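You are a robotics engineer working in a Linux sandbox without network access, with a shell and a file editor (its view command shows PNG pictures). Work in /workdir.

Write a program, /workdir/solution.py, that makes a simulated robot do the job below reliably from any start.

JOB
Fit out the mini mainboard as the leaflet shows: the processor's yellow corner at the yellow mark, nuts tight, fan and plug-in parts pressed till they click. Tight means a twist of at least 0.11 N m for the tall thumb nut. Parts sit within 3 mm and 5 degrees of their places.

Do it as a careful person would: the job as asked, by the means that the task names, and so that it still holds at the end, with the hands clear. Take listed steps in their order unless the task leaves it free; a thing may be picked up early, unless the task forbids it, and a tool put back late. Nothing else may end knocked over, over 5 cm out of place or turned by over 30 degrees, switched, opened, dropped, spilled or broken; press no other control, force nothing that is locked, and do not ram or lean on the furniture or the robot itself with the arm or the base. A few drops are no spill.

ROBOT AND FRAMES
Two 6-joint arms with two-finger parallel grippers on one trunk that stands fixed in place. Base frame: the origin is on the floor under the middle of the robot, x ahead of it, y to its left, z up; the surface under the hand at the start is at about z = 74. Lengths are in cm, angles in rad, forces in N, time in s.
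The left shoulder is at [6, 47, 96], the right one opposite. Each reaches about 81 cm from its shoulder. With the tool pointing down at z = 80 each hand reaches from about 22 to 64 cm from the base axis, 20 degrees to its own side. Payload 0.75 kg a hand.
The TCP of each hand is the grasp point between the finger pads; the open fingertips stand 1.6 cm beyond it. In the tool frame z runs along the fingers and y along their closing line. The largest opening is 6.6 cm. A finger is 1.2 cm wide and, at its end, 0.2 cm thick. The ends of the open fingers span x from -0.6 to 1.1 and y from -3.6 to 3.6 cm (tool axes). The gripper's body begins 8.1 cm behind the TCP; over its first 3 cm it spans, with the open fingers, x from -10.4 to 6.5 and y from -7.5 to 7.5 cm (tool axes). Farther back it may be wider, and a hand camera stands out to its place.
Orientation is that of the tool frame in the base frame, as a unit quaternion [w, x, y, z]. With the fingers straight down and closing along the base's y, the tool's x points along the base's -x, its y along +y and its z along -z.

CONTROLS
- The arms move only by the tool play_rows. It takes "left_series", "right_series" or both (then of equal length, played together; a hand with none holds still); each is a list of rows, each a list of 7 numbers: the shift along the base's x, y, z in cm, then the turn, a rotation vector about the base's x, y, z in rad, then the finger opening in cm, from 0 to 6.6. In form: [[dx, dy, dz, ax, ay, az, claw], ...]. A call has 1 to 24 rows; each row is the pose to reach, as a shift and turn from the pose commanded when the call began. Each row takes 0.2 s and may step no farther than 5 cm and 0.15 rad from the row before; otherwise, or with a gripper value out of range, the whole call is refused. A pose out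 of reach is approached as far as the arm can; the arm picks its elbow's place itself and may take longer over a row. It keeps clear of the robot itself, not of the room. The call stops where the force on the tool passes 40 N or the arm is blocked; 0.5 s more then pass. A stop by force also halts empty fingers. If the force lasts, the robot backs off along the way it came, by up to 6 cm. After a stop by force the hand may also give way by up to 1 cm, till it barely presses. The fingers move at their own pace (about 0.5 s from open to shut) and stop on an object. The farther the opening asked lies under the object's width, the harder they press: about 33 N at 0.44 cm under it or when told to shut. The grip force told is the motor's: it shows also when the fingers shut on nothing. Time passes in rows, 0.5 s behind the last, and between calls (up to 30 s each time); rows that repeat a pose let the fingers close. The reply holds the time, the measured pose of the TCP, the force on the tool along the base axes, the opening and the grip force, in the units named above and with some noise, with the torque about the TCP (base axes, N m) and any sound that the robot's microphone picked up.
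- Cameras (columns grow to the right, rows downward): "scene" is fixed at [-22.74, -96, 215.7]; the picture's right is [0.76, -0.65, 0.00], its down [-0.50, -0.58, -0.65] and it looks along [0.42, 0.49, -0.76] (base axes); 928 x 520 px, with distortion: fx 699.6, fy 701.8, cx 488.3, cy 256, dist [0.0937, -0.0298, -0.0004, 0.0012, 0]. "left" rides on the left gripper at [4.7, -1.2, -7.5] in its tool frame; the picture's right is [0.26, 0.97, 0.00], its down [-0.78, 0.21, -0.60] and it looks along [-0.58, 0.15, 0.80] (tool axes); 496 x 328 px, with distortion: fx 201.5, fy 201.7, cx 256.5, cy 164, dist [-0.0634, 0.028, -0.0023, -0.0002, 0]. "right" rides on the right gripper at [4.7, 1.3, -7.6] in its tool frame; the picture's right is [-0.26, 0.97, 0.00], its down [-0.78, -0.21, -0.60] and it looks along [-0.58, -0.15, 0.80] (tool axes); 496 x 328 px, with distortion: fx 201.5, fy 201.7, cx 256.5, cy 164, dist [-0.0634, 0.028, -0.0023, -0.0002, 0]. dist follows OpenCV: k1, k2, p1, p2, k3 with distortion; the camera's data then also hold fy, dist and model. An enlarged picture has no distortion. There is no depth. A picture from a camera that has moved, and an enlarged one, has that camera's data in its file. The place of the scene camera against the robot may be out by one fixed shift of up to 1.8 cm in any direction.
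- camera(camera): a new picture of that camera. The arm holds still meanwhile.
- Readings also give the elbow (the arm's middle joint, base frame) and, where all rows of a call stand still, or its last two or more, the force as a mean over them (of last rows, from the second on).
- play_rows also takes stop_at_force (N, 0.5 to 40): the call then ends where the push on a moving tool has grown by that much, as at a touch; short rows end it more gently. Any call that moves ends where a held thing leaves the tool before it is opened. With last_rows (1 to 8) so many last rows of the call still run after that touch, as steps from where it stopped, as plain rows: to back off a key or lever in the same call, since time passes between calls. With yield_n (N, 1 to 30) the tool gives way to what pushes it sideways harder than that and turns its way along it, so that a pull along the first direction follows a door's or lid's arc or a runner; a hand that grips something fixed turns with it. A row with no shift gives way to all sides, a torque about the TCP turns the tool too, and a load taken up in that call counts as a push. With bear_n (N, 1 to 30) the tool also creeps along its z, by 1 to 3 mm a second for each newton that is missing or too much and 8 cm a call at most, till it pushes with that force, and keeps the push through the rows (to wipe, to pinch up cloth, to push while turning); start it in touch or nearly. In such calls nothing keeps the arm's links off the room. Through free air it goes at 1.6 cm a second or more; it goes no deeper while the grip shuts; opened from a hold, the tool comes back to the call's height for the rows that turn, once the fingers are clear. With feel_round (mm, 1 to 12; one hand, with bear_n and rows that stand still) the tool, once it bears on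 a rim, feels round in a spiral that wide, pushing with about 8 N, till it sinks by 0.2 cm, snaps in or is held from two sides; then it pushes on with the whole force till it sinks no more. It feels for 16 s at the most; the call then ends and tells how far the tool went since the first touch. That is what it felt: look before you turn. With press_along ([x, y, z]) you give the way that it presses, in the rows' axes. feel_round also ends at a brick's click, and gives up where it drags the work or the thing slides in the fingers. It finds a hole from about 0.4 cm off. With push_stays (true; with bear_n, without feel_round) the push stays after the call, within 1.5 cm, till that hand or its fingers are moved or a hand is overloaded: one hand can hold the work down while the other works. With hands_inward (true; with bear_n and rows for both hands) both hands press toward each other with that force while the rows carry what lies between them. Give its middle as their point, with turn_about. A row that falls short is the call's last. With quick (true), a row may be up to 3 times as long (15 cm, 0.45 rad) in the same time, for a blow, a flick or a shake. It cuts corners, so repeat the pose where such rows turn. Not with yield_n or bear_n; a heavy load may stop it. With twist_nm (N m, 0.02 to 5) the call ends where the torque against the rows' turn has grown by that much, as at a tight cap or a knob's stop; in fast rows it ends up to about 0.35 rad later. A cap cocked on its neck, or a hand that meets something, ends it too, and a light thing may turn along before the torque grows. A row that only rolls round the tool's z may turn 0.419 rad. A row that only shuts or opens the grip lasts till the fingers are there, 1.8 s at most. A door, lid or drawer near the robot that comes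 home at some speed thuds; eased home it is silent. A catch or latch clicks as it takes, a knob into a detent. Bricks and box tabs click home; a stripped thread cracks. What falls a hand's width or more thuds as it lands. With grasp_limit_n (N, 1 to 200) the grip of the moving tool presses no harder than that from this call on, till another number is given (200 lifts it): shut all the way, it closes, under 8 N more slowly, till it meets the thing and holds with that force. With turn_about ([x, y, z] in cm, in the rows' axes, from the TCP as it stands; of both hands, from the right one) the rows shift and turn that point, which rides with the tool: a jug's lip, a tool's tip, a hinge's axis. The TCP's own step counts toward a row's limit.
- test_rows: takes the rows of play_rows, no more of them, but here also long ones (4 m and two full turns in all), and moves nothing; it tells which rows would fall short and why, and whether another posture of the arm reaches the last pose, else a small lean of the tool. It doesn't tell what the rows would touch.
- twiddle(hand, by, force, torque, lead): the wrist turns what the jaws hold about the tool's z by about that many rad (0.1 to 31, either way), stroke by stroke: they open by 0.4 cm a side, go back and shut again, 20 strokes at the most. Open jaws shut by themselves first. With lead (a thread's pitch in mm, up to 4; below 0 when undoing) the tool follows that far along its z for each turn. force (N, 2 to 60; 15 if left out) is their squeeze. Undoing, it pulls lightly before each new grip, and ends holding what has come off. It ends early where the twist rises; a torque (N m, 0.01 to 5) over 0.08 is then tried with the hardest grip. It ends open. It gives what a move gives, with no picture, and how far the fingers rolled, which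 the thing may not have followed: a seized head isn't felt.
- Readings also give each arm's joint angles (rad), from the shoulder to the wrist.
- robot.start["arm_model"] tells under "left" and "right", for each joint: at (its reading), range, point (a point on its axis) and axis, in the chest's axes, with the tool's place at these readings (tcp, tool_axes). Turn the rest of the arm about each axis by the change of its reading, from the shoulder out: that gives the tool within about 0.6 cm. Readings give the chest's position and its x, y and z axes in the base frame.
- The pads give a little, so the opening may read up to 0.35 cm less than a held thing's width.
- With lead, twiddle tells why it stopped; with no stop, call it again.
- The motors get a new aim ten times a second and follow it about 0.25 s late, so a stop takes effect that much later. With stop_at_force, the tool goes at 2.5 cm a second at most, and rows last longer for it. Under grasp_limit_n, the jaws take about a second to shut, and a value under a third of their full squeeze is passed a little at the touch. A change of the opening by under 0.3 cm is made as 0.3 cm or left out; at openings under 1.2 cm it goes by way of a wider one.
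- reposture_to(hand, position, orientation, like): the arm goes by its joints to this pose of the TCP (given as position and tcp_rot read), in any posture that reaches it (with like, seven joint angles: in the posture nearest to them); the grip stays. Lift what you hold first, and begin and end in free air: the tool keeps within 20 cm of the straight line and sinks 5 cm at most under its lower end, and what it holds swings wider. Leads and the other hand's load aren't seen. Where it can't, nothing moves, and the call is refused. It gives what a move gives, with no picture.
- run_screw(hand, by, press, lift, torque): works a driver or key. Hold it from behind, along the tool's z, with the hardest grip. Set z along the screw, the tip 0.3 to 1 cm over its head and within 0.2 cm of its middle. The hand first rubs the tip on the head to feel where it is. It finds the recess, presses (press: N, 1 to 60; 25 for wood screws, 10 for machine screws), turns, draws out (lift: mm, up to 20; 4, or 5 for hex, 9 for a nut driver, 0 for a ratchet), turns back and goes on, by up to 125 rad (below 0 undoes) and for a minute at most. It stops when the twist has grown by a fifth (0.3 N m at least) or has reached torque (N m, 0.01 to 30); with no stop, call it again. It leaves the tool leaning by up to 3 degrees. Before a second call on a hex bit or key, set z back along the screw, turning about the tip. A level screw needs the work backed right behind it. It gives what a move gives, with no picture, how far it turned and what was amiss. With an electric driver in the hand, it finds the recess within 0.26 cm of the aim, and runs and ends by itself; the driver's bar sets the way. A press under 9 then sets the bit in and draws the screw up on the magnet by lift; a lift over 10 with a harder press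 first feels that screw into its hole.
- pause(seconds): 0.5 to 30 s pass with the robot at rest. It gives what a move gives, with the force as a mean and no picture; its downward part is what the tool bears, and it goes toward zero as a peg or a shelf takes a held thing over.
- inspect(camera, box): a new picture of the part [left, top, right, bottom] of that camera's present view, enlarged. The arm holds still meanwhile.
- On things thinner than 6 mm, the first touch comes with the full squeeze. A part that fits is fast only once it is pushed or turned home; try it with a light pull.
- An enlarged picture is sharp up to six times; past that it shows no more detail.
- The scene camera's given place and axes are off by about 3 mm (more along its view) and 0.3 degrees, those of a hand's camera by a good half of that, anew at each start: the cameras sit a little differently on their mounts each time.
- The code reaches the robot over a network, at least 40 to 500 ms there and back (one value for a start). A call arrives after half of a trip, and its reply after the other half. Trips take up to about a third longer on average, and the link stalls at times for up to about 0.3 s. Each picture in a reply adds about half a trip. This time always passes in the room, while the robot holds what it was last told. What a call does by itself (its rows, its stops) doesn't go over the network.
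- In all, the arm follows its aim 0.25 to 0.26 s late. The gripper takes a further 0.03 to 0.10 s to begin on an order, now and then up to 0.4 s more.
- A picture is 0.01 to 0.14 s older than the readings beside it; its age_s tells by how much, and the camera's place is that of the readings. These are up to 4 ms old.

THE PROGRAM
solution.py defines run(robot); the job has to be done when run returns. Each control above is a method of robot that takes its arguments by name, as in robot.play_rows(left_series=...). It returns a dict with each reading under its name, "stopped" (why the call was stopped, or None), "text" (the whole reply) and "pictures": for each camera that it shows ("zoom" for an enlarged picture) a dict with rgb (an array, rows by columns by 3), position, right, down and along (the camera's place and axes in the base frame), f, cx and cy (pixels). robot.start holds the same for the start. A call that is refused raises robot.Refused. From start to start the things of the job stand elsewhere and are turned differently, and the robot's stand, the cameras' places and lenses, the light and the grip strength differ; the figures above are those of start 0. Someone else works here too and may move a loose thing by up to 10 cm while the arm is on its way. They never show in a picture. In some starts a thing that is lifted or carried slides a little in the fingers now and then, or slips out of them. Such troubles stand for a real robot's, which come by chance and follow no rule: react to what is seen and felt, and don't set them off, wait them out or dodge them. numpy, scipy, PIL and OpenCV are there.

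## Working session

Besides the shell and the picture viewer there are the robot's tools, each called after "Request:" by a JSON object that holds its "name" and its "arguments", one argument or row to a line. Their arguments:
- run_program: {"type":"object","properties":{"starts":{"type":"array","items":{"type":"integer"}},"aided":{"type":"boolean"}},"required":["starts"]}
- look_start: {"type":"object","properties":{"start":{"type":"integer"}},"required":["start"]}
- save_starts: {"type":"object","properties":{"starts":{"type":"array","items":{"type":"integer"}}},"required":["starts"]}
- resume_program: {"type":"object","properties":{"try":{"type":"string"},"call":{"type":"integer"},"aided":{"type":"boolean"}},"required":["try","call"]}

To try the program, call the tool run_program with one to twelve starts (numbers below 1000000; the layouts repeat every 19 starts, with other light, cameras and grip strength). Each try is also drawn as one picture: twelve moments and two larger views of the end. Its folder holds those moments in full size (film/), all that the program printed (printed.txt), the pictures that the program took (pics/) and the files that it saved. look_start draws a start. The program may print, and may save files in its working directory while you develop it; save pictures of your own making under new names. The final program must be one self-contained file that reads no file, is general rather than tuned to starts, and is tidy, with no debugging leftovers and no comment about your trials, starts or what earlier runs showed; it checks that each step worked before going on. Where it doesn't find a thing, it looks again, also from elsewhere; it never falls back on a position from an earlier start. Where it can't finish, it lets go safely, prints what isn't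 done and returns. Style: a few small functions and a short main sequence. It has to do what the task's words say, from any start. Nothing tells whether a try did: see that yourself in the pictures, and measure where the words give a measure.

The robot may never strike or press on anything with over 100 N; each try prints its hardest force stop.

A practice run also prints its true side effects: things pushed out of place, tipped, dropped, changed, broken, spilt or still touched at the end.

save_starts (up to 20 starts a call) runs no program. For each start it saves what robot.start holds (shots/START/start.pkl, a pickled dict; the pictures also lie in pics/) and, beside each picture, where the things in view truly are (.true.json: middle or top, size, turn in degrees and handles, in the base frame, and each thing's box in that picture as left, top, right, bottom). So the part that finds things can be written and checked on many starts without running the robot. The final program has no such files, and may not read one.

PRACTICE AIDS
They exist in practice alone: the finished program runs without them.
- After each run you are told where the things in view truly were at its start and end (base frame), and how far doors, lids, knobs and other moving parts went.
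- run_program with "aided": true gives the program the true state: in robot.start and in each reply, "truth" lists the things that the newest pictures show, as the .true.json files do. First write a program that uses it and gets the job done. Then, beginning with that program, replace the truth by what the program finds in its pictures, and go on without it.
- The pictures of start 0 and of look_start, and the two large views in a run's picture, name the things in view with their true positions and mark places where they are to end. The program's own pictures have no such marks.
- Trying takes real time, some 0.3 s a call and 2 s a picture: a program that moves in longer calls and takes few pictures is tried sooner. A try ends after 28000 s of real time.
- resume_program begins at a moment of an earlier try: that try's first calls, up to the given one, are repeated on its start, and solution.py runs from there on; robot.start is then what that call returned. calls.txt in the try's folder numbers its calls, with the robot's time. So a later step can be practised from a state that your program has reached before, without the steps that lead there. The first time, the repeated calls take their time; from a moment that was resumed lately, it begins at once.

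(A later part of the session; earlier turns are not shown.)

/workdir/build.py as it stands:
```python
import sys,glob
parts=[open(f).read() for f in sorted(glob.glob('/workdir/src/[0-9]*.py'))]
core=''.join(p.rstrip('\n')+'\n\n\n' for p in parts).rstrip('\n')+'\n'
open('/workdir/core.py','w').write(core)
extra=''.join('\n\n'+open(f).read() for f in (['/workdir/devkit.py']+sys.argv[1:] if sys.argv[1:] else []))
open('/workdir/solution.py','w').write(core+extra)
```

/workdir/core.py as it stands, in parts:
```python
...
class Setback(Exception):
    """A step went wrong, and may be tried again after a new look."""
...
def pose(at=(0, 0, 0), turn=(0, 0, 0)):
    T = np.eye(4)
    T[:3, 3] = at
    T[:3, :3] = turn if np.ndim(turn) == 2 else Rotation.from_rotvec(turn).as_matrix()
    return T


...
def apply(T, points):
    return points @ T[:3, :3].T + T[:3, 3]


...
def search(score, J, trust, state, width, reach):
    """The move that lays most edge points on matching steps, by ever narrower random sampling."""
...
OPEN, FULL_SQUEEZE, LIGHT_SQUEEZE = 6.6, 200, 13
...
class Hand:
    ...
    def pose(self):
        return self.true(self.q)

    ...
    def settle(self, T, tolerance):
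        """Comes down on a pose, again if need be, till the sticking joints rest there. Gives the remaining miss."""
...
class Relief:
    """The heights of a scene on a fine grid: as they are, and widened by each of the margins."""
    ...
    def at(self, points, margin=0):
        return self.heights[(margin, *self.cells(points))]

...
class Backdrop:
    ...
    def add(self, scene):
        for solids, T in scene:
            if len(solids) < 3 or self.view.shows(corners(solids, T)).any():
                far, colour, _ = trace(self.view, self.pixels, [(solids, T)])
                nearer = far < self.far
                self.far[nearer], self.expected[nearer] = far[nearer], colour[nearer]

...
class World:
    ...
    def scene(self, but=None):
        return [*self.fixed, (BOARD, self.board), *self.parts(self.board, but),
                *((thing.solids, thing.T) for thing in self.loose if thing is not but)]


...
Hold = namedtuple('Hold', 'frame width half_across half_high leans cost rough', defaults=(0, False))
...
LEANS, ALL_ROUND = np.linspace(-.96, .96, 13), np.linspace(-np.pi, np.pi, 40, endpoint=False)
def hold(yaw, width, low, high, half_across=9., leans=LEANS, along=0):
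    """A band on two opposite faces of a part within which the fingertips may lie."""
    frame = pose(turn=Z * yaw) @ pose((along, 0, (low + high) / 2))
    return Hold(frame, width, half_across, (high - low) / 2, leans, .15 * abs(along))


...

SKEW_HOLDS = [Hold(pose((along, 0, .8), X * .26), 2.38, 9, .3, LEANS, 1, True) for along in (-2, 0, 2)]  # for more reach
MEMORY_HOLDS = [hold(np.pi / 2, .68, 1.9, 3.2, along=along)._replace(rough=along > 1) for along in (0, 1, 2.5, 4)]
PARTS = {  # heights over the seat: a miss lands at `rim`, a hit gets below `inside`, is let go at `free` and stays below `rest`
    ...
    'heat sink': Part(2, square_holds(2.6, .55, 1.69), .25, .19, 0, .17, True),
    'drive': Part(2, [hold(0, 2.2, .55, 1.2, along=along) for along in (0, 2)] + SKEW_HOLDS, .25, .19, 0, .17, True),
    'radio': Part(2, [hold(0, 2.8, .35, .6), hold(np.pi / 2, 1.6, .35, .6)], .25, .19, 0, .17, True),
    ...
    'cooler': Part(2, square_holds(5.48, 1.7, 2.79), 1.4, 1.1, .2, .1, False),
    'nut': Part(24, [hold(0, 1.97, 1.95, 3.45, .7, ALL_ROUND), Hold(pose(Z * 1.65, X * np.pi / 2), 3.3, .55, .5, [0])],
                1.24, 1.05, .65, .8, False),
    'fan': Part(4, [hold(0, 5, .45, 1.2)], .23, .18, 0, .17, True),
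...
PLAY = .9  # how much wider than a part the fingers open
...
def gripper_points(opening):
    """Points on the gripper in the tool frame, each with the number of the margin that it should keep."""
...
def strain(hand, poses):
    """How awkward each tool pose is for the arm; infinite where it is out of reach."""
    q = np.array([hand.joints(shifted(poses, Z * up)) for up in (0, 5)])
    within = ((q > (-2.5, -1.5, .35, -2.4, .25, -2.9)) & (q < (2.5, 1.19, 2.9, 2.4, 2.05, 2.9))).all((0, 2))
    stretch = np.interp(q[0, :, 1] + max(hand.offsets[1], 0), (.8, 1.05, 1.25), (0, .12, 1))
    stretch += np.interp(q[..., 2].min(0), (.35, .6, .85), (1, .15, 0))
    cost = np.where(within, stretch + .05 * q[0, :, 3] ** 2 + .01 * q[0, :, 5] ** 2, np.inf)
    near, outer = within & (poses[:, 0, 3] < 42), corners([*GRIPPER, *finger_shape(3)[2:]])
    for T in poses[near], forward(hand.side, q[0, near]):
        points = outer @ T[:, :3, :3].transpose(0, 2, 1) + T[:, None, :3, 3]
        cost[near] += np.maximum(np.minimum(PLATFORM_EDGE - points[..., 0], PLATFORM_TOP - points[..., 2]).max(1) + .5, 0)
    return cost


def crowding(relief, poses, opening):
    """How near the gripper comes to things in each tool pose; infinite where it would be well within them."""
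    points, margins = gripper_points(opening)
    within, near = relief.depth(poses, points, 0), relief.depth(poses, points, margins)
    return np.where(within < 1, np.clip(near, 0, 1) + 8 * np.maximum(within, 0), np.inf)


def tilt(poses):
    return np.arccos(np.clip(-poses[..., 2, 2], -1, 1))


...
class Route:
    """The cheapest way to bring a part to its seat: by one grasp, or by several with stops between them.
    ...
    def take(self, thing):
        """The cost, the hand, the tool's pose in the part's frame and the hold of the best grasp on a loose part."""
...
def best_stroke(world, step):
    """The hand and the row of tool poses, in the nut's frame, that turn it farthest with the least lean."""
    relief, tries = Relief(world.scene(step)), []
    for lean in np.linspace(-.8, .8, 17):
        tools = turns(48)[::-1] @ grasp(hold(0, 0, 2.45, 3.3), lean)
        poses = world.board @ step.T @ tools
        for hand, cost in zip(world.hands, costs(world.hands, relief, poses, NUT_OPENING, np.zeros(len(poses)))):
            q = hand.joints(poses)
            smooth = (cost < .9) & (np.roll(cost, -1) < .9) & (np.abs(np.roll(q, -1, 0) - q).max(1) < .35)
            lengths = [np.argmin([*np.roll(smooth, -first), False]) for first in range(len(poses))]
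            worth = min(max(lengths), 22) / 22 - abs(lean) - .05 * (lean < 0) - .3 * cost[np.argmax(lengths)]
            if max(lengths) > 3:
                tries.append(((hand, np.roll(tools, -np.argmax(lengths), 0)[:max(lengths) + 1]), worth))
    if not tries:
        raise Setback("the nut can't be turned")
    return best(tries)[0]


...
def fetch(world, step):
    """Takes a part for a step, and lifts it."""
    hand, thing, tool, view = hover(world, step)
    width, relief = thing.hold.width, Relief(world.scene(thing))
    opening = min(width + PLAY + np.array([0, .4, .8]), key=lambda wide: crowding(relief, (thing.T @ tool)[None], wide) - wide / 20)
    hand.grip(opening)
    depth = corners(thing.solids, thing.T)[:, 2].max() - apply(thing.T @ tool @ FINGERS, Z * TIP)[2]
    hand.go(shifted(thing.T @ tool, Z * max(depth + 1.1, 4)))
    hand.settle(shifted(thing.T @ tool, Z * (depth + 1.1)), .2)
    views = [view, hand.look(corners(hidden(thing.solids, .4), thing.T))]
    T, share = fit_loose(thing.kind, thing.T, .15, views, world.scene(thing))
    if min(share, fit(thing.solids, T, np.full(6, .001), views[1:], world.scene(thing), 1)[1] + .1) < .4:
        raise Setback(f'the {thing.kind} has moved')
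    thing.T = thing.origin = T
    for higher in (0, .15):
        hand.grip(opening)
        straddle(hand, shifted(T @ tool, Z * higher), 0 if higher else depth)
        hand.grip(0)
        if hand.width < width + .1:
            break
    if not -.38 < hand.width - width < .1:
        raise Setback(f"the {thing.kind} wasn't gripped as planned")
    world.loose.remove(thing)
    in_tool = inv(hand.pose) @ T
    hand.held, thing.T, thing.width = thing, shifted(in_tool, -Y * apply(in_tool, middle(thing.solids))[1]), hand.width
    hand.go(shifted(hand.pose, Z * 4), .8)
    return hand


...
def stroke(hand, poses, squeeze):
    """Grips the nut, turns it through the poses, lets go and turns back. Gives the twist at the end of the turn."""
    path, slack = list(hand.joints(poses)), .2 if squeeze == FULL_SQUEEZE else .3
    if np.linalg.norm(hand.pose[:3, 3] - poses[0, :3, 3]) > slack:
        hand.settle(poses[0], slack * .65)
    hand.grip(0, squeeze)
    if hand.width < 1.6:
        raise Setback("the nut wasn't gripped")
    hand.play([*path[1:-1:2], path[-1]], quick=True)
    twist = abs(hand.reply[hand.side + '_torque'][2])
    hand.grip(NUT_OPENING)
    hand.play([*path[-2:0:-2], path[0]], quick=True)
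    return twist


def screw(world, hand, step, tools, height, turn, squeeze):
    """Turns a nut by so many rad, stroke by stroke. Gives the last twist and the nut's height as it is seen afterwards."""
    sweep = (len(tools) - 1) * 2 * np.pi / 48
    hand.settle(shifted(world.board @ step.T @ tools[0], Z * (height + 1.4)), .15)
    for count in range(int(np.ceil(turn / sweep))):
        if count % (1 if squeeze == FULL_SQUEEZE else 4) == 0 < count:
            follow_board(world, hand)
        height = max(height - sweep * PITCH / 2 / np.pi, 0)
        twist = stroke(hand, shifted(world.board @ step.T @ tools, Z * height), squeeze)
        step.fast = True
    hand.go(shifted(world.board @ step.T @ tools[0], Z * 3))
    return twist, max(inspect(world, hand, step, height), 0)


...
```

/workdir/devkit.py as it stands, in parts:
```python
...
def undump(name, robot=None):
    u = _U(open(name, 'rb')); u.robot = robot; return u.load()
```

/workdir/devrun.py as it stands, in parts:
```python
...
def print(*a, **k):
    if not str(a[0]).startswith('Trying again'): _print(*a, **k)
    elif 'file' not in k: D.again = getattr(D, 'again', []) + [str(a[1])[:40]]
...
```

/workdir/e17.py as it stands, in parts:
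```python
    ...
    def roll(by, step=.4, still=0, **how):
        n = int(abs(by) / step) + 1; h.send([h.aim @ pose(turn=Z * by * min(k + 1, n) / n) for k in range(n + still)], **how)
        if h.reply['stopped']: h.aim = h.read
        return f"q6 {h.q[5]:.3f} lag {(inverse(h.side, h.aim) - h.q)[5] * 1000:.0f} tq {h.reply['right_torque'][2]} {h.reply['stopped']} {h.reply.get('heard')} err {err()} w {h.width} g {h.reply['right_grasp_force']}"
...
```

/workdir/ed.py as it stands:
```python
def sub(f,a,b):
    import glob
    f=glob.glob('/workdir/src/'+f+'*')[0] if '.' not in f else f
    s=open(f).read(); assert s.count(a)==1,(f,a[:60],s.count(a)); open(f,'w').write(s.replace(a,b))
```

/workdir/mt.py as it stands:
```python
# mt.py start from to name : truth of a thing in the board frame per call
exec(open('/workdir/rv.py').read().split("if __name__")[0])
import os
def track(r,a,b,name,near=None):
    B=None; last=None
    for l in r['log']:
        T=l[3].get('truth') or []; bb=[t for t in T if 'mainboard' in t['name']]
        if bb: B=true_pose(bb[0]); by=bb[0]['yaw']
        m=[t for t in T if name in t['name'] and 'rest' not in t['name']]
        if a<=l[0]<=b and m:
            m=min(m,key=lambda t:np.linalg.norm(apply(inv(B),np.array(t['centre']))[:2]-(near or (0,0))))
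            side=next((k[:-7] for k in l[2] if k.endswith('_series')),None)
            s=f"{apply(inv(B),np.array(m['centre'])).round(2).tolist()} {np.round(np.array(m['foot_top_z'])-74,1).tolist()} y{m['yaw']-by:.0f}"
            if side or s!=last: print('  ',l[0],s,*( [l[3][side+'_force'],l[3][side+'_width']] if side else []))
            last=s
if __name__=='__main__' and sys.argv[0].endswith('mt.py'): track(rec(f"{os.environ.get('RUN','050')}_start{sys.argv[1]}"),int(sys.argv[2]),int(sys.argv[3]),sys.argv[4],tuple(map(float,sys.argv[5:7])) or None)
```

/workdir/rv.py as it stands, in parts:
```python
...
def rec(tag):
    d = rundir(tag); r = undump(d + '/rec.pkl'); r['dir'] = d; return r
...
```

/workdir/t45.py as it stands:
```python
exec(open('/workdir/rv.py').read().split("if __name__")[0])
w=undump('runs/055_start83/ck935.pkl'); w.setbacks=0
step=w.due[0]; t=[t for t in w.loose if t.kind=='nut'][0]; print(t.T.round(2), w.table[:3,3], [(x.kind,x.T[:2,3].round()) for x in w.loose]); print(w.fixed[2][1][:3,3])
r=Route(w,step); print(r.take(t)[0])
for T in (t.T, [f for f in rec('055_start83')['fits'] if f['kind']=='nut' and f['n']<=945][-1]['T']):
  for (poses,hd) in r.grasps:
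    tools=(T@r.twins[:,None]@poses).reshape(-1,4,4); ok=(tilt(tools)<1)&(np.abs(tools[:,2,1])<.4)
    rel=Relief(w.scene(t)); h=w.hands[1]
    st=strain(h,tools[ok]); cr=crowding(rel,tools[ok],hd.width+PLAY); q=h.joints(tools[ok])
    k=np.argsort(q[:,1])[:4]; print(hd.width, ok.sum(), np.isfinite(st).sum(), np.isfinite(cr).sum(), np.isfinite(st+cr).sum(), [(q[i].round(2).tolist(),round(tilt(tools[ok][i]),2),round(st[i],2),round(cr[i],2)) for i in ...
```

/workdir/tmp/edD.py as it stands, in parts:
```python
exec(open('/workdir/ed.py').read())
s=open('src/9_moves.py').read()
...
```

```bash
cd /workdir; cat > tmp/edC.py <<'EOF'
exec(open('/workdir/ed.py').read())
sub('8_', """SKEW_HOLDS = [Hold(pose((along, 0, .8), X * .26), 2.38, 9, .3, LEANS, 1, True) for along in (-2, 0, 2)]  # for more reach
""", """DRIVE_HOLDS = [*(hold(0, 2.2, .55, 1.2, along=along) for along in (0, 2)),  # the skew holds reach farther
               *(Hold(pose((along, 0, .8), X * .26), 2.38, 9, .3, LEANS, 1, True) for along in (-2, 0, 2))]
NUT_HOLDS = [hold(0, 1.97, 1.95, 3.45, .7, ALL_ROUND), Hold(pose(Z * 1.65, X * np.pi / 2), 3.3, .55, .5, [0]),
             *(Hold(pose(Z * 2.6, X * skew), 2.3, .7, .75, np.pi / 2 + LEANS[::2], 1, True) for skew in (-.42, .42))]
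""")
sub('8_', "[hold(0, 2.2, .55, 1.2, along=along) for along in (0, 2)] + SKEW_HOLDS,", "DRIVE_HOLDS,")
sub('8_', """[hold(0, 1.97, 1.95, 3.45, .7, ALL_ROUND), Hold(pose(Z * 1.65, X * np.pi / 2), 3.3, .55, .5, [0])],
                1.24""", "NUT_HOLDS, 1.24")
sub('9_', "if not -.38 < hand.width - width < .1:", "if not -.38 - .3 * thing.hold.rough < hand.width - width < .1:")
EOF
python3 tmp/edC.py; python3 build.py; time python3 t45.py | cut -c1-250 | tail -10; for s in 79 80 84; do grep -n -B3 -A1 "held thing left" runs/055_start$s/log.txt | cut -c1-200 | head -14; done
```

```text
[55.04 10.64 74.  ]
5.197582839790227
1.97 144 8 24 8 [([0.28, 1.18, 0.72, 0.56, 0.85, 1.64], np.float64(0.61), np.float64(0.83), np.float64(1.92)), ([0.28, 1.18, 0.72, 0.56, 0.85, 1.64], np.float64(0.61), np.float64(0.83), np.float64(1.92)), ([0.25, 1.18, 0.75, 0.76, 0.84, -1.66], np.fl
3.3 16 3 2 0 [([0.57, 1.1, 0.98, -1.02, 0.59, 1.46], np.float64(0.84), np.float64(0.46), np.float64(inf)), ([0.59, 1.11, 1.08, -1.4, 0.58, -1.29], np.float64(0.98), np.float64(0.52), np.float64(inf)), ([0.55, 1.12, 0.89, -0.73, 0.66, -1.95], np.float
2.3 36 0 1 0 [([0.42, 1.37, 0.2, -0.06, 1.57, 1.73], np.float64(0.06), np.float64(inf), np.float64(inf)), ([0.39, 1.37, 0.2, 0.06, 1.55, -1.44], np.float64(0.06), np.float64(inf), np.float64(inf)), ([0.38, 1.38, 0.2, 0.07, 1.79, 1.7], np.float64(0.25
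2.3 36 7 9 7 [([0.3, 1.03, 1.14, 1.07, 0.39, -1.66], np.float64(0.83), np.float64(0.2), np.float64(1.17)), ([0.33, 1.03, 1.08, 0.65, 0.42, 1.9], np.float64(0.71), np.float64(0.17), np.float64(1.17)), ([0.38, 1.1, 0.84, 0.17, 0.66, -0.76], np.float64(
1.97 144 10 24 10 [([0.27, 1.16, 0.76, 0.57, 0.82, 1.62], np.float64(0.62), np.float64(0.75), np.float64(2.65)), ([0.27, 1.16, 0.76, 0.57, 0.82, 1.62], np.float64(0.62), np.float64(0.75), np.float64(2.65)), ([0.29, 1.17, 0.72, 0.51, 0.84, -1.46], np.
3.3 16 4 5 3 [([0.56, 1.1, 1.0, -1.06, 0.58, 1.51], np.float64(0.86), np.float64(0.43), np.float64(1.0)), ([0.59, 1.1, 1.1, -1.44, 0.58, -1.24], np.float64(0.99), np.float64(0.51), np.float64(inf)), ([0.55, 1.11, 0.92, -0.77, 0.64, -1.91], np.float64
2.3 36 0 1 0 [([0.39, 1.37, 0.2, 0.06, 1.54, -1.44], np.float64(0.06), np.float64(inf), np.float64(inf)), ([0.42, 1.37, 0.2, -0.07, 1.56, 1.73], np.float64(0.07), np.float64(inf), np.float64(inf)), ([0.38, 1.38, 0.2, 0.06, 1.77, 1.69], np.float64(0.2
2.3 36 7 9 7 [([0.3, 1.02, 1.15, 1.11, 0.38, -1.72], np.float64(0.84), np.float64(0.2), np.float64(2.0)), ([0.32, 1.02, 1.1, 0.68, 0.4, 1.86], np.float64(0.72), np.float64(0.17), np.float64(2.0)), ([0.37, 1.09, 0.88, 0.18, 0.63, -0.78], np.float64(0.
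720-[668 915s]  screw right nut arr(37, 4, 4) 0.024 6.137 200
721-[669 918s]   settle right <42.55 -2.11 82.23 y5 t4> 0.150 -> [-0.067, -0.064, -0.076]
722-[678 927s]   settle right <42.55 -2.11 80.81 y5 t4> 0.130 -> [-0.355, -0.379, -0.705]
723:[680 932s]   ** stopped in row 15 (right hand): the held thing left the tool; the commanded pose is now the measured one
724-[680 932s]   stroke 37 200 [(3.08, 0.03, 80.78), (3.08, 0.01, 80.96), (3.08, -0.02, 81.0), (3.08, -0.01, 81.01), (3.08, 0.03, 80.81), (3.08, 0.03, 81.14), (3.08, 0.01, 80.4), (3.08, 0.0, 81.37), (
725:[680 932s]   !! screw Setback the right arm was stopped: stopped in row 15 (right hand): the held thing left the tool; the commanded pose is now the measured one
726-[680 932s] withdraw 
1353-[1234 2100s]  screw left nut arr(44, 4, 4) 0.051 8.552 200
1354-[1241 2110s]   settle left <37.74 1.71 82.26 y-69 t3> 0.150 -> [0.08, 0.005, 0.065]
1355-[1244 2114s]   settle left <37.74 1.71 80.81 y-69 t3> 0.130 -> [0.068, -0.048, -0.074]
1356:[1246 2118s]   ** stopped in row 10 (left hand): the held thing left the tool; the commanded pose is now the measured one
1357-[1246 2118s]   stroke 44 200 [(3.1, -0.03, 80.49), (3.1, -0.05, 81.94), (3.1, 0.0, 80.68), (1.84, 0.02, 80.66), (0.0, -0.04, 80.75)] end miss [-0.96, -0.62, -0.0]
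1358:[1246 2118s]   !! screw Setback the left arm was stopped: stopped in row 10 (left hand): the held thing left the tool; the commanded pose is now the measured one
1359-[1246 2118s] withdraw 
1122-[1203 1678s]   stroke 44 13 [(3.11, -0.04, 80.85), (1.89, -0.04, 80.66), (1.89, 0.04, 80.62), (3.11, 0.03, 80.62), (3.11, -0.05, 80.73)] end miss [-0.1, -0.06, -0.06]
1123-[1207 1691s]   stroke 44 13 [(1.89, 0.05, 80.72), (1.89, 0.08, 80.61), (3.11, 0.08, 80.62), (3.11, -0.02, 80.82)] end miss [-0.06, -0.06, 0.1]
1124-[1211 1704s]   stroke 44 13 [(1.89, -0.07, 80.84), (1.89, 0.18, 80.67), (3.11, 0.01, 80.67), (3.11, -0.04, 80.72)] end miss [-0.07, -0.06, 0.06]
1125:[1213 1710s]   ** stopped in row 12 (left hand): the held thing left the tool; the commanded pose is now the measured one
1126-[1213 1710s]   stroke 44 13 [(1.89, -0.01, 80.69), (0.0, 0.01, 80.7)] end miss [-0.18, 0.25, 0.01]
1127:[1213 1710s]   !! screw Setback the left arm was stopped: stopped in row 12 (left hand): the held thing left the tool; the commanded pose is now the measured one
1128-[1213 1710s] withdraw 
real	0m2.115s
user	0m2.153s
sys	0m0.152s
```

```bash
cd /workdir; cat > t46.py <<'EOF'
import re,sys,glob
RUN=sys.argv[1]
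for f in sorted(glob.glob(f'runs/{RUN}_start*/log.txt')):
    if sys.argv[2:] and f.split('start')[1].split('/')[0] not in sys.argv[2:]: continue
    out=[]
    for l in open(f):
        if ' tighten ' in l and '!!' not in l and '=' not in l: out.append('\n   ')
        m=re.search(r'stroke (\d+) (\d+) (\[.*\]) end miss (.*)',l)
        if m:
            rows=eval(m[3]); g=[r for r in rows if r[0]<2.5]
            tw=abs(g[1][1]) if len(g)>1 else -1
            if out[-1]=='\n   ': out.append(f'n{m[1]}')
            out.append(f"{'F' if m[2]=='200' else ''}{tw*100:.0f}"+('x' if g and g[-1][0]<1 else ''))
        m=re.search(r'= screw \((\S+) (\S+)\)',l)
        if m: out.append(f'|h{float(m[2])*100:.0f}')
    print(f.split('/')[1],' '.join(out))
EOF
python3 t46.py 055
```

```text
055_start76 
    n18 3 7 2 2 2 2 4 3 6 4 |h19 6 5 8 9 5 6 11 14 10 12 |h1 F24 F17 F27 |h1 
    n18 0 0 4 9 6 4 7 8 3 5 |h14 5 4 1 7 4 0 8 12 |h1 F17 F23 F24 |h1 
    n45 1 6 4 8 |h17 7 2 12 13 |h4 F23 F20 |h4 
    n45 8 6 9 8 |h17 5 7 6 10 |h0 F31 |h0
055_start78 
    n16 3 5 11 7 5 5 4 5 5 4 1 4 |h19 2 3 5 5 0 2 9 13 9 9 12 |h0 F30 F29 F29 |h2 
    n14 8 4 3 1 4 1 4 6 6 4 6 6 3 |h23 0 1 1 5 4 1 4 1 7 9 8 11 10 |h0 F23 F24 F25 |h0 
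    n44 8 8 8 2 |h17 9 7 13 11 |h0 F34 |h0 
    n22 3 2 7 5 3 4 4 3 4 |h15 3 5 7 5 11 17 10 |h6 F22 F17 F15 F19 |h6
055_start79 
    n37 6 2 7 6 9 |h18 7 9 11 16 14 |h2 F4x 
    
    n44 F17 |h1 
    n45 5 8 8 6 |h14 8 8 11 |h0 F17 |h0 
    n44 5 6 5 10 |h19 6 6 11 11 |h1 F23 |h1 
    n45 4 4 7 4 |h16 6 6 10 11 |h0 F33 |h0
055_start80 
    n44 6 7 7 4 |h16 6 7 11 11 |h0 F20 |h0 
    n20 6 5 7 9 11 2 4 4 5 |h16 5 3 6 4 7 4 15 15 |h0 F24 F25 |h0 
    n44 13 6 6 5 |h18 8 9 7 12 |h1 F14 |h0 
    n44 6 10 7 6 |h21 8 7 17 15 |h5 F4x 
    n44 F31 F25 |h4
055_start81 
    n13 1 2 8 5 2 8 8 4 2 6 7 6 1 5 8 |h22 11 2 9 7 8 0 7 7 7 8 11 14 8 14 16 |h9 F19 F27 F24 F23 F27 F25 F26 F23 |h5 
    n14 5 3 4 6 1 6 1 10 2 5 7 4 4 |h22 4 6 1 4 3 3 2 1 5 17 8 10 8 |h0 F11 F17 F16 |h0 
    n44 6 5 4 4 |h19 4 6 13 15 |h3 F24 F25 |h4 
    n44 2 5 5 6 |h17 7 4 13 11 |h0 F13 |h0
055_start82 
    n45 9 4 8 5 |h20 5 3 17 14 |h0 F31 |h0 
    n22 5 6 10 9 5 7 8 5 2 |h15 5 1 6 6 12 16 13 |h1 F33 F28 |h1 
    n44 7 5 7 6 |h18 6 9 17 13 |h0 F11 |h0 F21 |h0 
    n44 5 8 7 6 |h20 7 4 18 15 |h3 F31 F33 |h4
055_start83 
    n44 6 6 5 6 |h18 2 4 20 18 |h0 F33 |h0 
    n45 8 7 10 4 |h17 6 8 14 17 |h0 F18 |h0 
    n44 7 8 7 10 |h22 9 4 18 15 |h5 F33 F26 |h3
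055_start84 
    n21 5 9 6 6 5 7 7 6 6 |h16 4 5 5 9 4 14 16 |h0 F28 F23 |h0 
    n11 3 5 7 2 4 5 6 4 5 4 6 5 6 1 5 6 3 |h20 8 4 5 6 5 6 5 4 5 9 5 13 14 11 12 9 16 |h2 F22 F26 F24 F25 F22 |h2 
    n44 5 4 9 0 |h19 4 8 18 1x 
    n44 F28 |h1 
    n22 2 8 4 5 6 8 8 5 8 |h18 1 4 4 7 8 16 15 17 |h1 F24 F18 |h0
055_start85 
    n19 5 8 8 3 5 6 7 5 6 7 |h14 7 3 6 6 7 15 13 6 |h0 F19 F26 |h0 
    n13 2 4 7 4 11 3 4 4 4 2 6 7 9 4 5 |h19 5 7 7 0 2 7 4 2 10 7 5 13 11 11 |h3 F14 F16 F15 F16 F21 |h5 
    n44 8 8 7 9 |h18 8 7 14 15 |h0 F23 |h0 
    n35 8 8 8 3 6 |h17 8 7 5 13 12 |h1 F28 F22 |h0
055_start86 
    n44 10 6 7 8 |h16 6 6 12 13 |h0 F19 |h0 
    n45 6 9 7 6 |h16 6 8 11 11 |h0 F22 |h0 
    n44 3 1 8 6 |h20 7 4 16 15 |h4 F31 F33 |h4
055_start87 
055_start89 
    n44 4 4 5 8 |h16 6 5 14 16 |h0 F28 |h0 
    n44 2 6 7 4 |h17 7 4 12 12 |h3 F25 F18 |h3 
    n44 4 7 5 7 |h18 3 6 19 15 |h1 F32 |h0 
    n44 10 7 7 0 |h19 8 10 12 12 |h4 F31 F25 |h3
```

```bash
cd /workdir; cat q4.py | head -20; RUN=055 python3 q4.py 79:667:680 | cut -c1-170
```

```text
exec(open('/workdir/rv.py').read().split("if __name__")[0])
import os
for a in sys.argv[1:]:
    s,lo,hi=a.split(':'); r=rec(f"{os.environ.get('RUN','052')}_start{s}"); print(a)
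    for p in r['plays']:
        if int(lo)<=p['n']<=int(hi):
            f=lambda v:str((v*1000).round().astype(int).tolist())
            print(p['n'],'want-q0',f(p['path'][-1]-p['q0']),'aim-want',f(p['aim']-p['path'][-1]),'q-want',f(p['q']-p['path'][-1]),'trim',f(p['trim']))
    print('q',p['q'].round(2))
79:667:680
669 want-q0 [1, 37, -6, 1, -21, 2] aim-want [0, -22, 22, 3, -18, 1] q-want [-2, -14, 30, 5, -21, 2] trim [0, -13, 24, 3, -17, 1]
670 want-q0 [2, 28, -10, -5, -13, -3] aim-want [0, -22, 22, 3, -18, -1] q-want [-2, -8, 10, 5, -10, 0] trim [0, -13, 24, 3, -17, 1]
671 want-q0 [2, 0, -20, -5, 28, 1] aim-want [3, -36, 1, -3, -10, 3] q-want [-2, -2, 19, 1, -9, -1] trim [1, -9, 19, 0, -12, 1]
672 want-q0 [2, 10, -8, -1, -10, 0] aim-want [3, -18, 1, -1, -13, 2] q-want [-1, -8, 3, -3, -12, -1] trim [1, -9, 19, 0, -12, 1]
673 want-q0 [1, 0, -13, 2, 31, 1] aim-want [2, -31, -1, 4, -4, 4] q-want [-1, -2, 17, 3, -9, 0] trim [1, -5, 17, 1, -6, 1]
674 want-q0 [1, 10, -6, -3, -10, 0] aim-want [2, -14, -1, -1, -7, 1] q-want [-1, -2, -3, 2, -8, 0] trim [1, -5, 17, 1, -6, 1]
675 want-q0 [1, -6, -7, -2, 27, 0] aim-want [3, -46, 1, -1, 0, 2] q-want [-1, 0, 10, 0, 0, 1] trim [1, -4, 19, 1, -2, 1]
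676 want-q0 [1, 8, 1, 0, -19, -2] aim-want [3, -13, 11, 0, -3, -3] q-want [1, -7, 22, -1, -6, 3] trim [1, -4, 19, 1, -2, 1]
677 want-q0 [-1, -1, -33, 1, 25, -2] aim-want [0, -30, -10, 3, 3, -4] q-want [0, 1, 0, 2, 10, 0] trim [1, 0, 8, 1, 1, 0]
678 want-q0 [0, 7, 11, -2, -29, -1] aim-want [1, -9, 6, 0, 0, -2] q-want [0, -9, 42, 2, -20, 0] trim [1, 0, 8, 1, 1, 0]
q [ 0.53 -0.54  2.21 -0.17  1.3   0.47]
```

```bash
cd /workdir; cat > t47.py <<'EOF'
exec(open('/workdir/rv.py').read().split("if __name__")[0])
r=rec('055_start79'); print(r['world'].hands[1].offsets.round(3))
for p in r['plays']:
    if 640<=p['n']<=680 and p['who'] in('go',): print(p['n'],p['q'].round(3),((p['q']-p['path'][-1])*1000).round(),((p['q']-p['aim'])*1000).round())
for l in r['log']:
    if l[0] in (674,676,678): print(l[2], l[3]['right_force'], l[3]['text'][-300:] if 'text' in l[3] else '')
# all plays: size of the miss against q3
rows=[]
for s in (76,78,79,80,81,82,83,84,85,86,89):
    for p in rec(f'055_start{s}')['plays']:
        if p['who']=='go' and len(p['path'])>1: rows.append([*p['path'][-1],*(p['q']-p['path'][-1]-0*p['trim']),np.abs(p['trim']).max()])
R=np.array(rows)
for a,b in zip([.3,.6,.7,.8,.9,1,1.2,1.5],[.6,.7,.8,.9,1,1.2,1.5,3]):
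    g=(R[:,2]>a)&(R[:,2]<=b); print(a,b,g.sum(),(R[g,6:12].std(0)*1000).round(), (np.abs(R[g,8])>.02).mean().round(3))
EOF
python3 t47.py
```

```text
[-0.03 -0.01  0.01  0.08  0.    0.04]
644 [ 0.91  1.09  0.6  -0.03  1.48 -2.41] [ -2.  -5.   3.  -0. -11.   1.] [ -3.  52. -20.  -6.  13.   5.]
645 [ 0.91  1.07  0.62 -0.03  1.49 -2.41] [ -1. -18.  27.  -0. -22.   1.] [-4. 34. 21. -3. -7.  1.]
646 [ 0.91  1.09  0.62 -0.03  1.48 -2.41] [ -1. -11.  17.   3.  -8.  -0.] [-3. 12. 11. -0.  6.  1.]
664 [ 0.91  1.04  0.6  -0.03  1.54 -2.4 ] [ -2. -11.  11.  -0.  -7.  -4.] [-4. 44.  5. -2.  8. -7.]
669 [ 0.91  1.05  0.65 -0.03  1.49 -2.39] [ -2. -14.  30.   5. -21.   2.] [-1.  9.  8.  3. -3.  1.]
670 [ 0.91  1.07  0.65 -0.03  1.46 -2.4 ] [ -2.  -8.  10.   5. -10.  -0.] [ -1.  14. -12.   2.   8.   0.]
671 [ 0.91  1.07  0.65 -0.03  1.48 -2.4 ] [-2. -2. 19.  1. -9. -1.] [-5. 34. 18.  4.  1. -4.]
672 [ 0.91  1.07  0.64 -0.04  1.46 -2.4 ] [ -1.  -8.   3.  -3. -12.  -1.] [-4. 10.  2. -1.  1. -2.]
673 [ 0.91  1.07  0.64 -0.03  1.48 -2.4 ] [-1. -2. 17.  3. -9. -0.] [-3. 30. 17. -1. -5. -4.]
674 [ 0.91  1.08  0.63 -0.03  1.46 -2.4 ] [-1. -2. -3.  2. -8.  0.] [-3. 12. -3.  3. -1. -0.]
675 [ 0.91  1.07  0.64 -0.03  1.49 -2.39] [-1. -0. 10.  0.  0.  1.] [-4. 46.  9.  2. -0. -0.]
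676 [ 0.91  1.07  0.66 -0.04  1.47 -2.39] [ 1. -7. 22. -1. -6.  3.] [-3.  6. 11. -2. -3.  6.]
677 [ 0.91  1.07  0.63 -0.03  1.5  -2.4 ] [-0.  1. -0.  2. 10.  0.] [-0. 31. 10. -1.  7.  4.]
678 [ 0.91  1.07  0.68 -0.03  1.45 -2.4 ] [ -0.  -9.  42.   2. -20.   0.] [ -1.   0.  36.   2. -20.   2.]
{'right_series': [[-0.02684, -0.2014, -1.39267, -0.01489, 0.00511, 0.00373, 3.1], [-0.01096, -0.17741, -1.79306, -0.01392, 0.00453, 0.00514, 3.1]], 'quick': False} [0.5, 0.0, 0.5] h: 3.08
right_grasp_force: 0.1
right_joint angles: [0.906, 1.077, 0.0, 0.635, -0.031, 1.463, -2.398]
right_elbow: [23.99, -24.0, 105.0]
right joints allow a turn about the tool's z of: [5.411, -0.524]
chest position: [-0.01, -0.0, 96.0]
chest axes: [[1.0, 0.0, 0.0], [0.0, 1.0, 0.0], [0.0, 0.0, 1.0]]
{'right_series': [[-0.23618, -0.25547, -2.2975, -0.02183, 0.01948, 0.00417, 3.1], [-0.38851, -0.44813, -2.99799, -0.02996, 0.02599, 0.00552, 3.1]], 'quick': False} [1.7, 1.1, 1.4] th: 3.08
right_grasp_force: 0.0
right_joint angles: [0.908, 1.07, 0.0, 0.661, -0.035, 1.463, -2.396]
right_elbow: [24.0, -23.98, 105.2]
right joints allow a turn about the tool's z of: [5.411, -0.524]
chest position: [-0.01, -0.0, 96.0]
chest axes: [[1.0, 0.0, 0.0], [0.0, 1.0, 0.0], [0.0, 0.0, 1.0]]
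{'right_series': [[-0.36487, -0.45136, -2.09459, -0.02826, 0.01834, -0.00063, 3.1], [-0.36546, -0.44875, -2.49415, -0.0282, 0.01847, 0.00073, 3.1]], 'quick': False} [2.3, 2.3, 0.4] th: 3.08
right_grasp_force: 0.1
right_joint angles: [0.908, 1.07, 0.0, 0.681, -0.033, 1.452, -2.396]
right_elbow: [24.0, -24.0, 105.18]
right joints allow a turn about the tool's z of: [5.411, -0.524]
chest position: [-0.01, -0.0, 96.0]
chest axes: [[1.0, 0.0, 0.0], [0.0, 1.0, 0.0], [0.0, 0.0, 1.0]]
0.3 0.6 58 [ 2.  9. 19.  3. 12.  5.] 0.224
0.6 0.7 171 [ 1.  6. 13.  3.  8.  3.] 0.129
0.7 0.8 193 [ 1.  5. 10.  3.  7.  4.] 0.083
0.8 0.9 316 [1. 4. 8. 3. 6. 3.] 0.013
0.9 1 304 [2. 5. 6. 3. 8. 4.] 0.01
1 1.2 546 [3. 4. 6. 4. 5. 4.] 0.002
1.2 1.5 703 [1. 3. 4. 5. 5. 6.] 0.0
1.5 3 969 [2. 3. 3. 5. 4. 5.] 0.0
```

```bash
cd /workdir; cat > tmp/edC2.py <<'EOF'
exec(open('/workdir/ed.py').read())
sub('8_', "(.35, .6, .85), (1, .15, 0))", "(.35, .6, .9), (1.1, .3, 0))")
sub('8_', "hold(0, 0, 2.45, 3.3)", "hold(0, 0, 2.55, 3.3)")
sub('8_', """            worth = min(max(lengths), 22) / 22 - abs(lean) - .05 * (lean < 0) - .3 * cost[np.argmax(lengths)]
            if max(lengths) > 3:
                tries.append(((hand, np.roll(tools, -np.argmax(lengths), 0)[:max(lengths) + 1]), worth))
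""", """            row = (np.argmax(lengths) + np.arange(max(lengths) + 1)) % len(poses)
            if len(row) > 4:
                tries.append(((hand, tools[row]), min(len(row), 23) / 22 - abs(lean) - .05 * (lean < 0) - .6 * cost[row].mean()))
""")
sub('9b', """    if np.linalg.norm(hand.pose[:3, 3] - poses[0, :3, 3]) > slack:
        hand.settle(poses[0], slack * .65)
""", """    if np.linalg.norm(hand.pose[:3, 3] - poses[0, :3, 3]) > slack and np.abs(hand.settle(poses[0], slack * .65)).max() > .35:
        raise Setback("the fingers didn't get to the nut")
""")
sub('9b', """    sweep = (len(tools) - 1) * 2 * np.pi / 48
""", """    tools = tools[:17] if squeeze == FULL_SQUEEZE else tools
    sweep = (len(tools) - 1) * 2 * np.pi / 48
""")
EOF
python3 tmp/edC2.py; python3 build.py; cat > t45.py <<'EOF'
exec(open('/workdir/rv.py').read().split("if __name__")[0])
w=undump('runs/055_start83/ck935.pkl'); w.setbacks=0
step=w.due[0]; t=[t for t in w.loose if t.kind=='nut'][0]
r=Route(w,step)
for T in (t.T, [f for f in rec('055_start83')['fits'] if f['kind']=='nut' and f['n']<=945][-1]['T']):
  t.T=T; c=r.take(t); print(c[0],c[3].width); print(T.round(2)[:3])
  for (poses,hd) in r.grasps[2:]:
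    tools=(T@r.twins[:,None]@poses).reshape(-1,4,4); ok=(tilt(tools)<1)&(np.abs(tools[:,2,1])<.4); tools=tools[ok]
    rel=Relief(w.scene(t)); h=w.hands[1]
    st=strain(h,tools); cr=crowding(rel,tools,hd.width+PLAY)
    for i in np.argsort(st+cr)[:3]:
        P,m=gripper_points(hd.width+PLAY); W=apply(tools[i],P); d=rel.at(W,m)-W[:,2]; k=d.argmax()
        print(round(st[i],2),round(cr[i],2),round(tilt(tools[i]),2),round(tools[i][2,1],2),P[k].round(1),W[k].round(1),d[k].round(2))
print(r.after_grasp.min(1), [r.after_grasp[1][a:a+14].round(1) for a in (82,96)])
EOF
python3 t45.py
```

```text
5.281954289487351 1.97
[[ -0.01   0.99  -0.13  68.57]
 [ -0.    -0.13  -0.99 -17.61]
 [ -1.    -0.01   0.    74.97]]
inf inf 0.9 -0.01 [-10.5   5.  -10.5] [ 77.5 -34.   73.7] 81.27
inf inf 0.58 -0.01 [-1.8  4.  -3.3] [ 73.3 -23.1  77.5] 76.89
inf inf 0.7 0.01 [ 6.6 -3.  -6.8] [ 73.9 -28.8  77. ] 78.02
0.17 1.17 0.71 0.23 [-0.1 -1.8  1.7] [ 66.9 -19.4  73.9] 0.13
0.2 1.17 0.83 -0.23 [0.9 1.8 1.6] [ 66.9 -19.4  73.9] 0.13
0.63 1.0 0.7 0.0 [-10.5  -5.  -10.5] [ 73.  -22.2  90.8] 64.17
4.898004039066158 3.3
[[  0.01   0.99  -0.14  68.61]
 [ -0.    -0.14  -0.99 -18.04]
 [ -1.     0.01   0.    74.89]]
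inf inf 0.89 0.01 [-10.5   2.5 -10.5] [ 75.1 -35.1  73.8] 81.23
inf inf 0.57 0.01 [-1.8  4.  -3.3] [ 73.3 -23.6  77.5] 76.9
inf inf 0.7 -0.01 [ 6.6 -3.  -6.8] [ 73.9 -29.3  77. ] 78.01
0.55 1.0 0.7 -0.01 [-10.5  -5.  -10.5] [ 72.8 -22.6  90.8] 64.19
0.86 1.0 0.58 0.01 [ 2.6  7.5 -8.1] [ 72.9 -27.2  83.9] 71.07
0.17 2.0 0.72 0.24 [-0.1 -1.8  1.7] [ 66.9 -19.8  73.8] 0.22
[0.01 0.31] [array([6.2, 6.6, 4. , 4.2, 3.7, 3.8, 3.6, 3.7, 3.8, 3.7, 4.2, 4. , 6.7, 6.3]), array([6.2, 6.6, 4. , 4.2, 3.7, 3.8, 3.7, 3.7, 3.8, 3.7, 4.3, 4. , 6.6, 6.3])]
```

```bash
cd /workdir; cat > tmp/edC3.py <<'EOF'
exec(open('/workdir/ed.py').read())
sub('8_', "np.pi / 2 + LEANS[::2], 1, True)", "np.pi / 2 + LEANS[[1, 2, 3, -4, -3, -2]], .5, True)")
EOF
python3 tmp/edC3.py; cat sl.py; python3 sl.py 050 051 052 053 054 055 2>&1 | cut -c1-200 | head -40
```

```text
import sys,glob; A=sys.argv[1:]; sys.argv=['x']
exec(open('/workdir/mt.py').read().split("if __name__=='__main__' and")[0])
for d in sorted(sum([glob.glob(f'runs/{a}_start*/log.txt') for a in A],[])):
    t=open(d).read()
    if 'left the tool' not in t: continue
    tag=d.split('/')[1]
    try: r=rec(tag)
    except Exception as e: print(tag,'?'); continue
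    L=r['log']
    for i,l in enumerate(L):
        if 'left the tool' in str(l[3].get('stopped')):
            side=next(k[:-7] for k in l[2] if k.endswith('_series')); p=np.array(l[3][side+'_position'])
            p0=next(np.array(m[3][side+'_position']) for m in L[i-1::-1] if side+'_position' in m[3])
            before=min(L[i-1][3]['truth'],key=lambda t:np.linalg.norm(t['centre']-p0)); olds=[t['centre'] for t in L[i-1][3]['truth'] if t is not before]
            after=next(([t for t in m[3]['truth'] if t['name']==before['name'] and min(np.linalg.norm(np.subtract(t['centre'],o)) for o in olds)>.3] for m in L[i+3:i+4]),None)
            print(tag,l[0],before['name'],'from',before['centre'],'t',before['tilt'],'rows',len(l[2][side+'_series']),l[3]['stopped'][11:17],'hand',p.round(1),'->',[(t['centre'],t['tilt']) for t in after or []])
050_start59 606 gold heat sink from [46.8, 9.9, 76.8] t 0 rows 18 row 9  hand [42.6 21.5 97.1] -> [([47.1, 25.1, 75.2], 22)]
050_start59 2307 red memory module from [50.9, -0.1, 76.5] t 46 rows 2 row 1  hand [46.3 -0.9 78.6] -> [([50.9, 0.1, 76.5], 47)]
050_start60 128 processor from [31.2, 18.0, 78.2] t 26 rows 12 row 1  hand [31.5 17.8 81.3] -> [([30.7, 18.5, 75.7], 0)]
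050_start60 472 blue drive from [24.0, -38.2, 99.9] t 7 rows 11 row 8  hand [ 30.5 -36.6  84.4] -> [([27.6, -36.3, 74.6], 0)]
050_start62 1735 small fan from [48.2, 35.9, 78.7] t 0 rows 15 row 8  hand [53.8 17.4 83.7] -> [([53.0, 25.8, 74.6], 0)]
050_start77 985 tall thumb nut from [44.1, 4.6, 78.4] t 0 rows 22 row 7  hand [45.8  6.  81. ] -> [([44.0, 4.6, 78.4], 0)]
052_start63 398 red memory module from [42.3, 0.9, 83.8] t 1 rows 5 row 5  hand [42.4  0.6 81.4] -> [([42.3, 0.9, 77.6], 4)]
055_start79 680 tall thumb nut from [42.5, -2.3, 78.4] t 0 rows 19 row 15 hand [43.9 -2.8 80.7] -> [([41.8, -3.7, 78.4], 0)]
055_start80 1246 tall thumb nut from [38.2, 1.7, 78.4] t 0 rows 22 row 10 hand [37.1  1.3 80.8] -> [([38.7, 1.3, 78.4], 0), ([46.2, 1.3, 78.4], 0), ([38.7, 8.8, 78.4], 0), ([46.2, 8.8, 78.4], 0)]
055_start84 1213 tall thumb nut from [42.1, 7.5, 78.4] t 0 rows 22 row 12 hand [41.6  7.5 80.7] -> [([50.9, 0.0, 78.4], 0), ([50.3, 7.5, 78.4], 0), ([42.9, 6.9, 78.4], 0)]
055_start86 218 blue drive from [26.1, -45.6, 78.6] t 0 rows 16 row 11 hand [ 35.2 -19.   83.3] -> [([29.3, -23.4, 74.6], 180)]
055_start87 939 orange spacer from [27.8, 37.7, 99.7] t 31 rows 21 row 6  hand [ 30.7  35.  100. ] -> [([17.2, 35.7, 0.6], 90)]
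```

```bash
cd /workdir; echo "ONLY=['memory','heat sink']; MINUTES=25; ATTEMPTS=3" > e41.py; python3 build.py devrun.py e41.py; python3 -m pyflakes core.py 2>/dev/null | head; python3 - <<'EOF'
import ast,builtins
src=open('/workdir/core.py').read(); t=ast.parse(src)
defined=set(dir(builtins))
for n in ast.walk(t):
    if isinstance(n,(ast.FunctionDef,ast.ClassDef)): defined.add(n.name)
    if isinstance(n,ast.Name) and isinstance(n.ctx,ast.Store): defined.add(n.id)
    if isinstance(n,ast.arg): defined.add(n.arg)
    if isinstance(n,(ast.Import,ast.ImportFrom)):
        for a in n.names: defined.add((a.asname or a.name).split('.')[0])
    if isinstance(n,ast.ExceptHandler) and n.name: defined.add(n.name)
print({n.id for n in ast.walk(t) if isinstance(n,ast.Name) and n.id not in defined})
EOF
```

```text
set()
```

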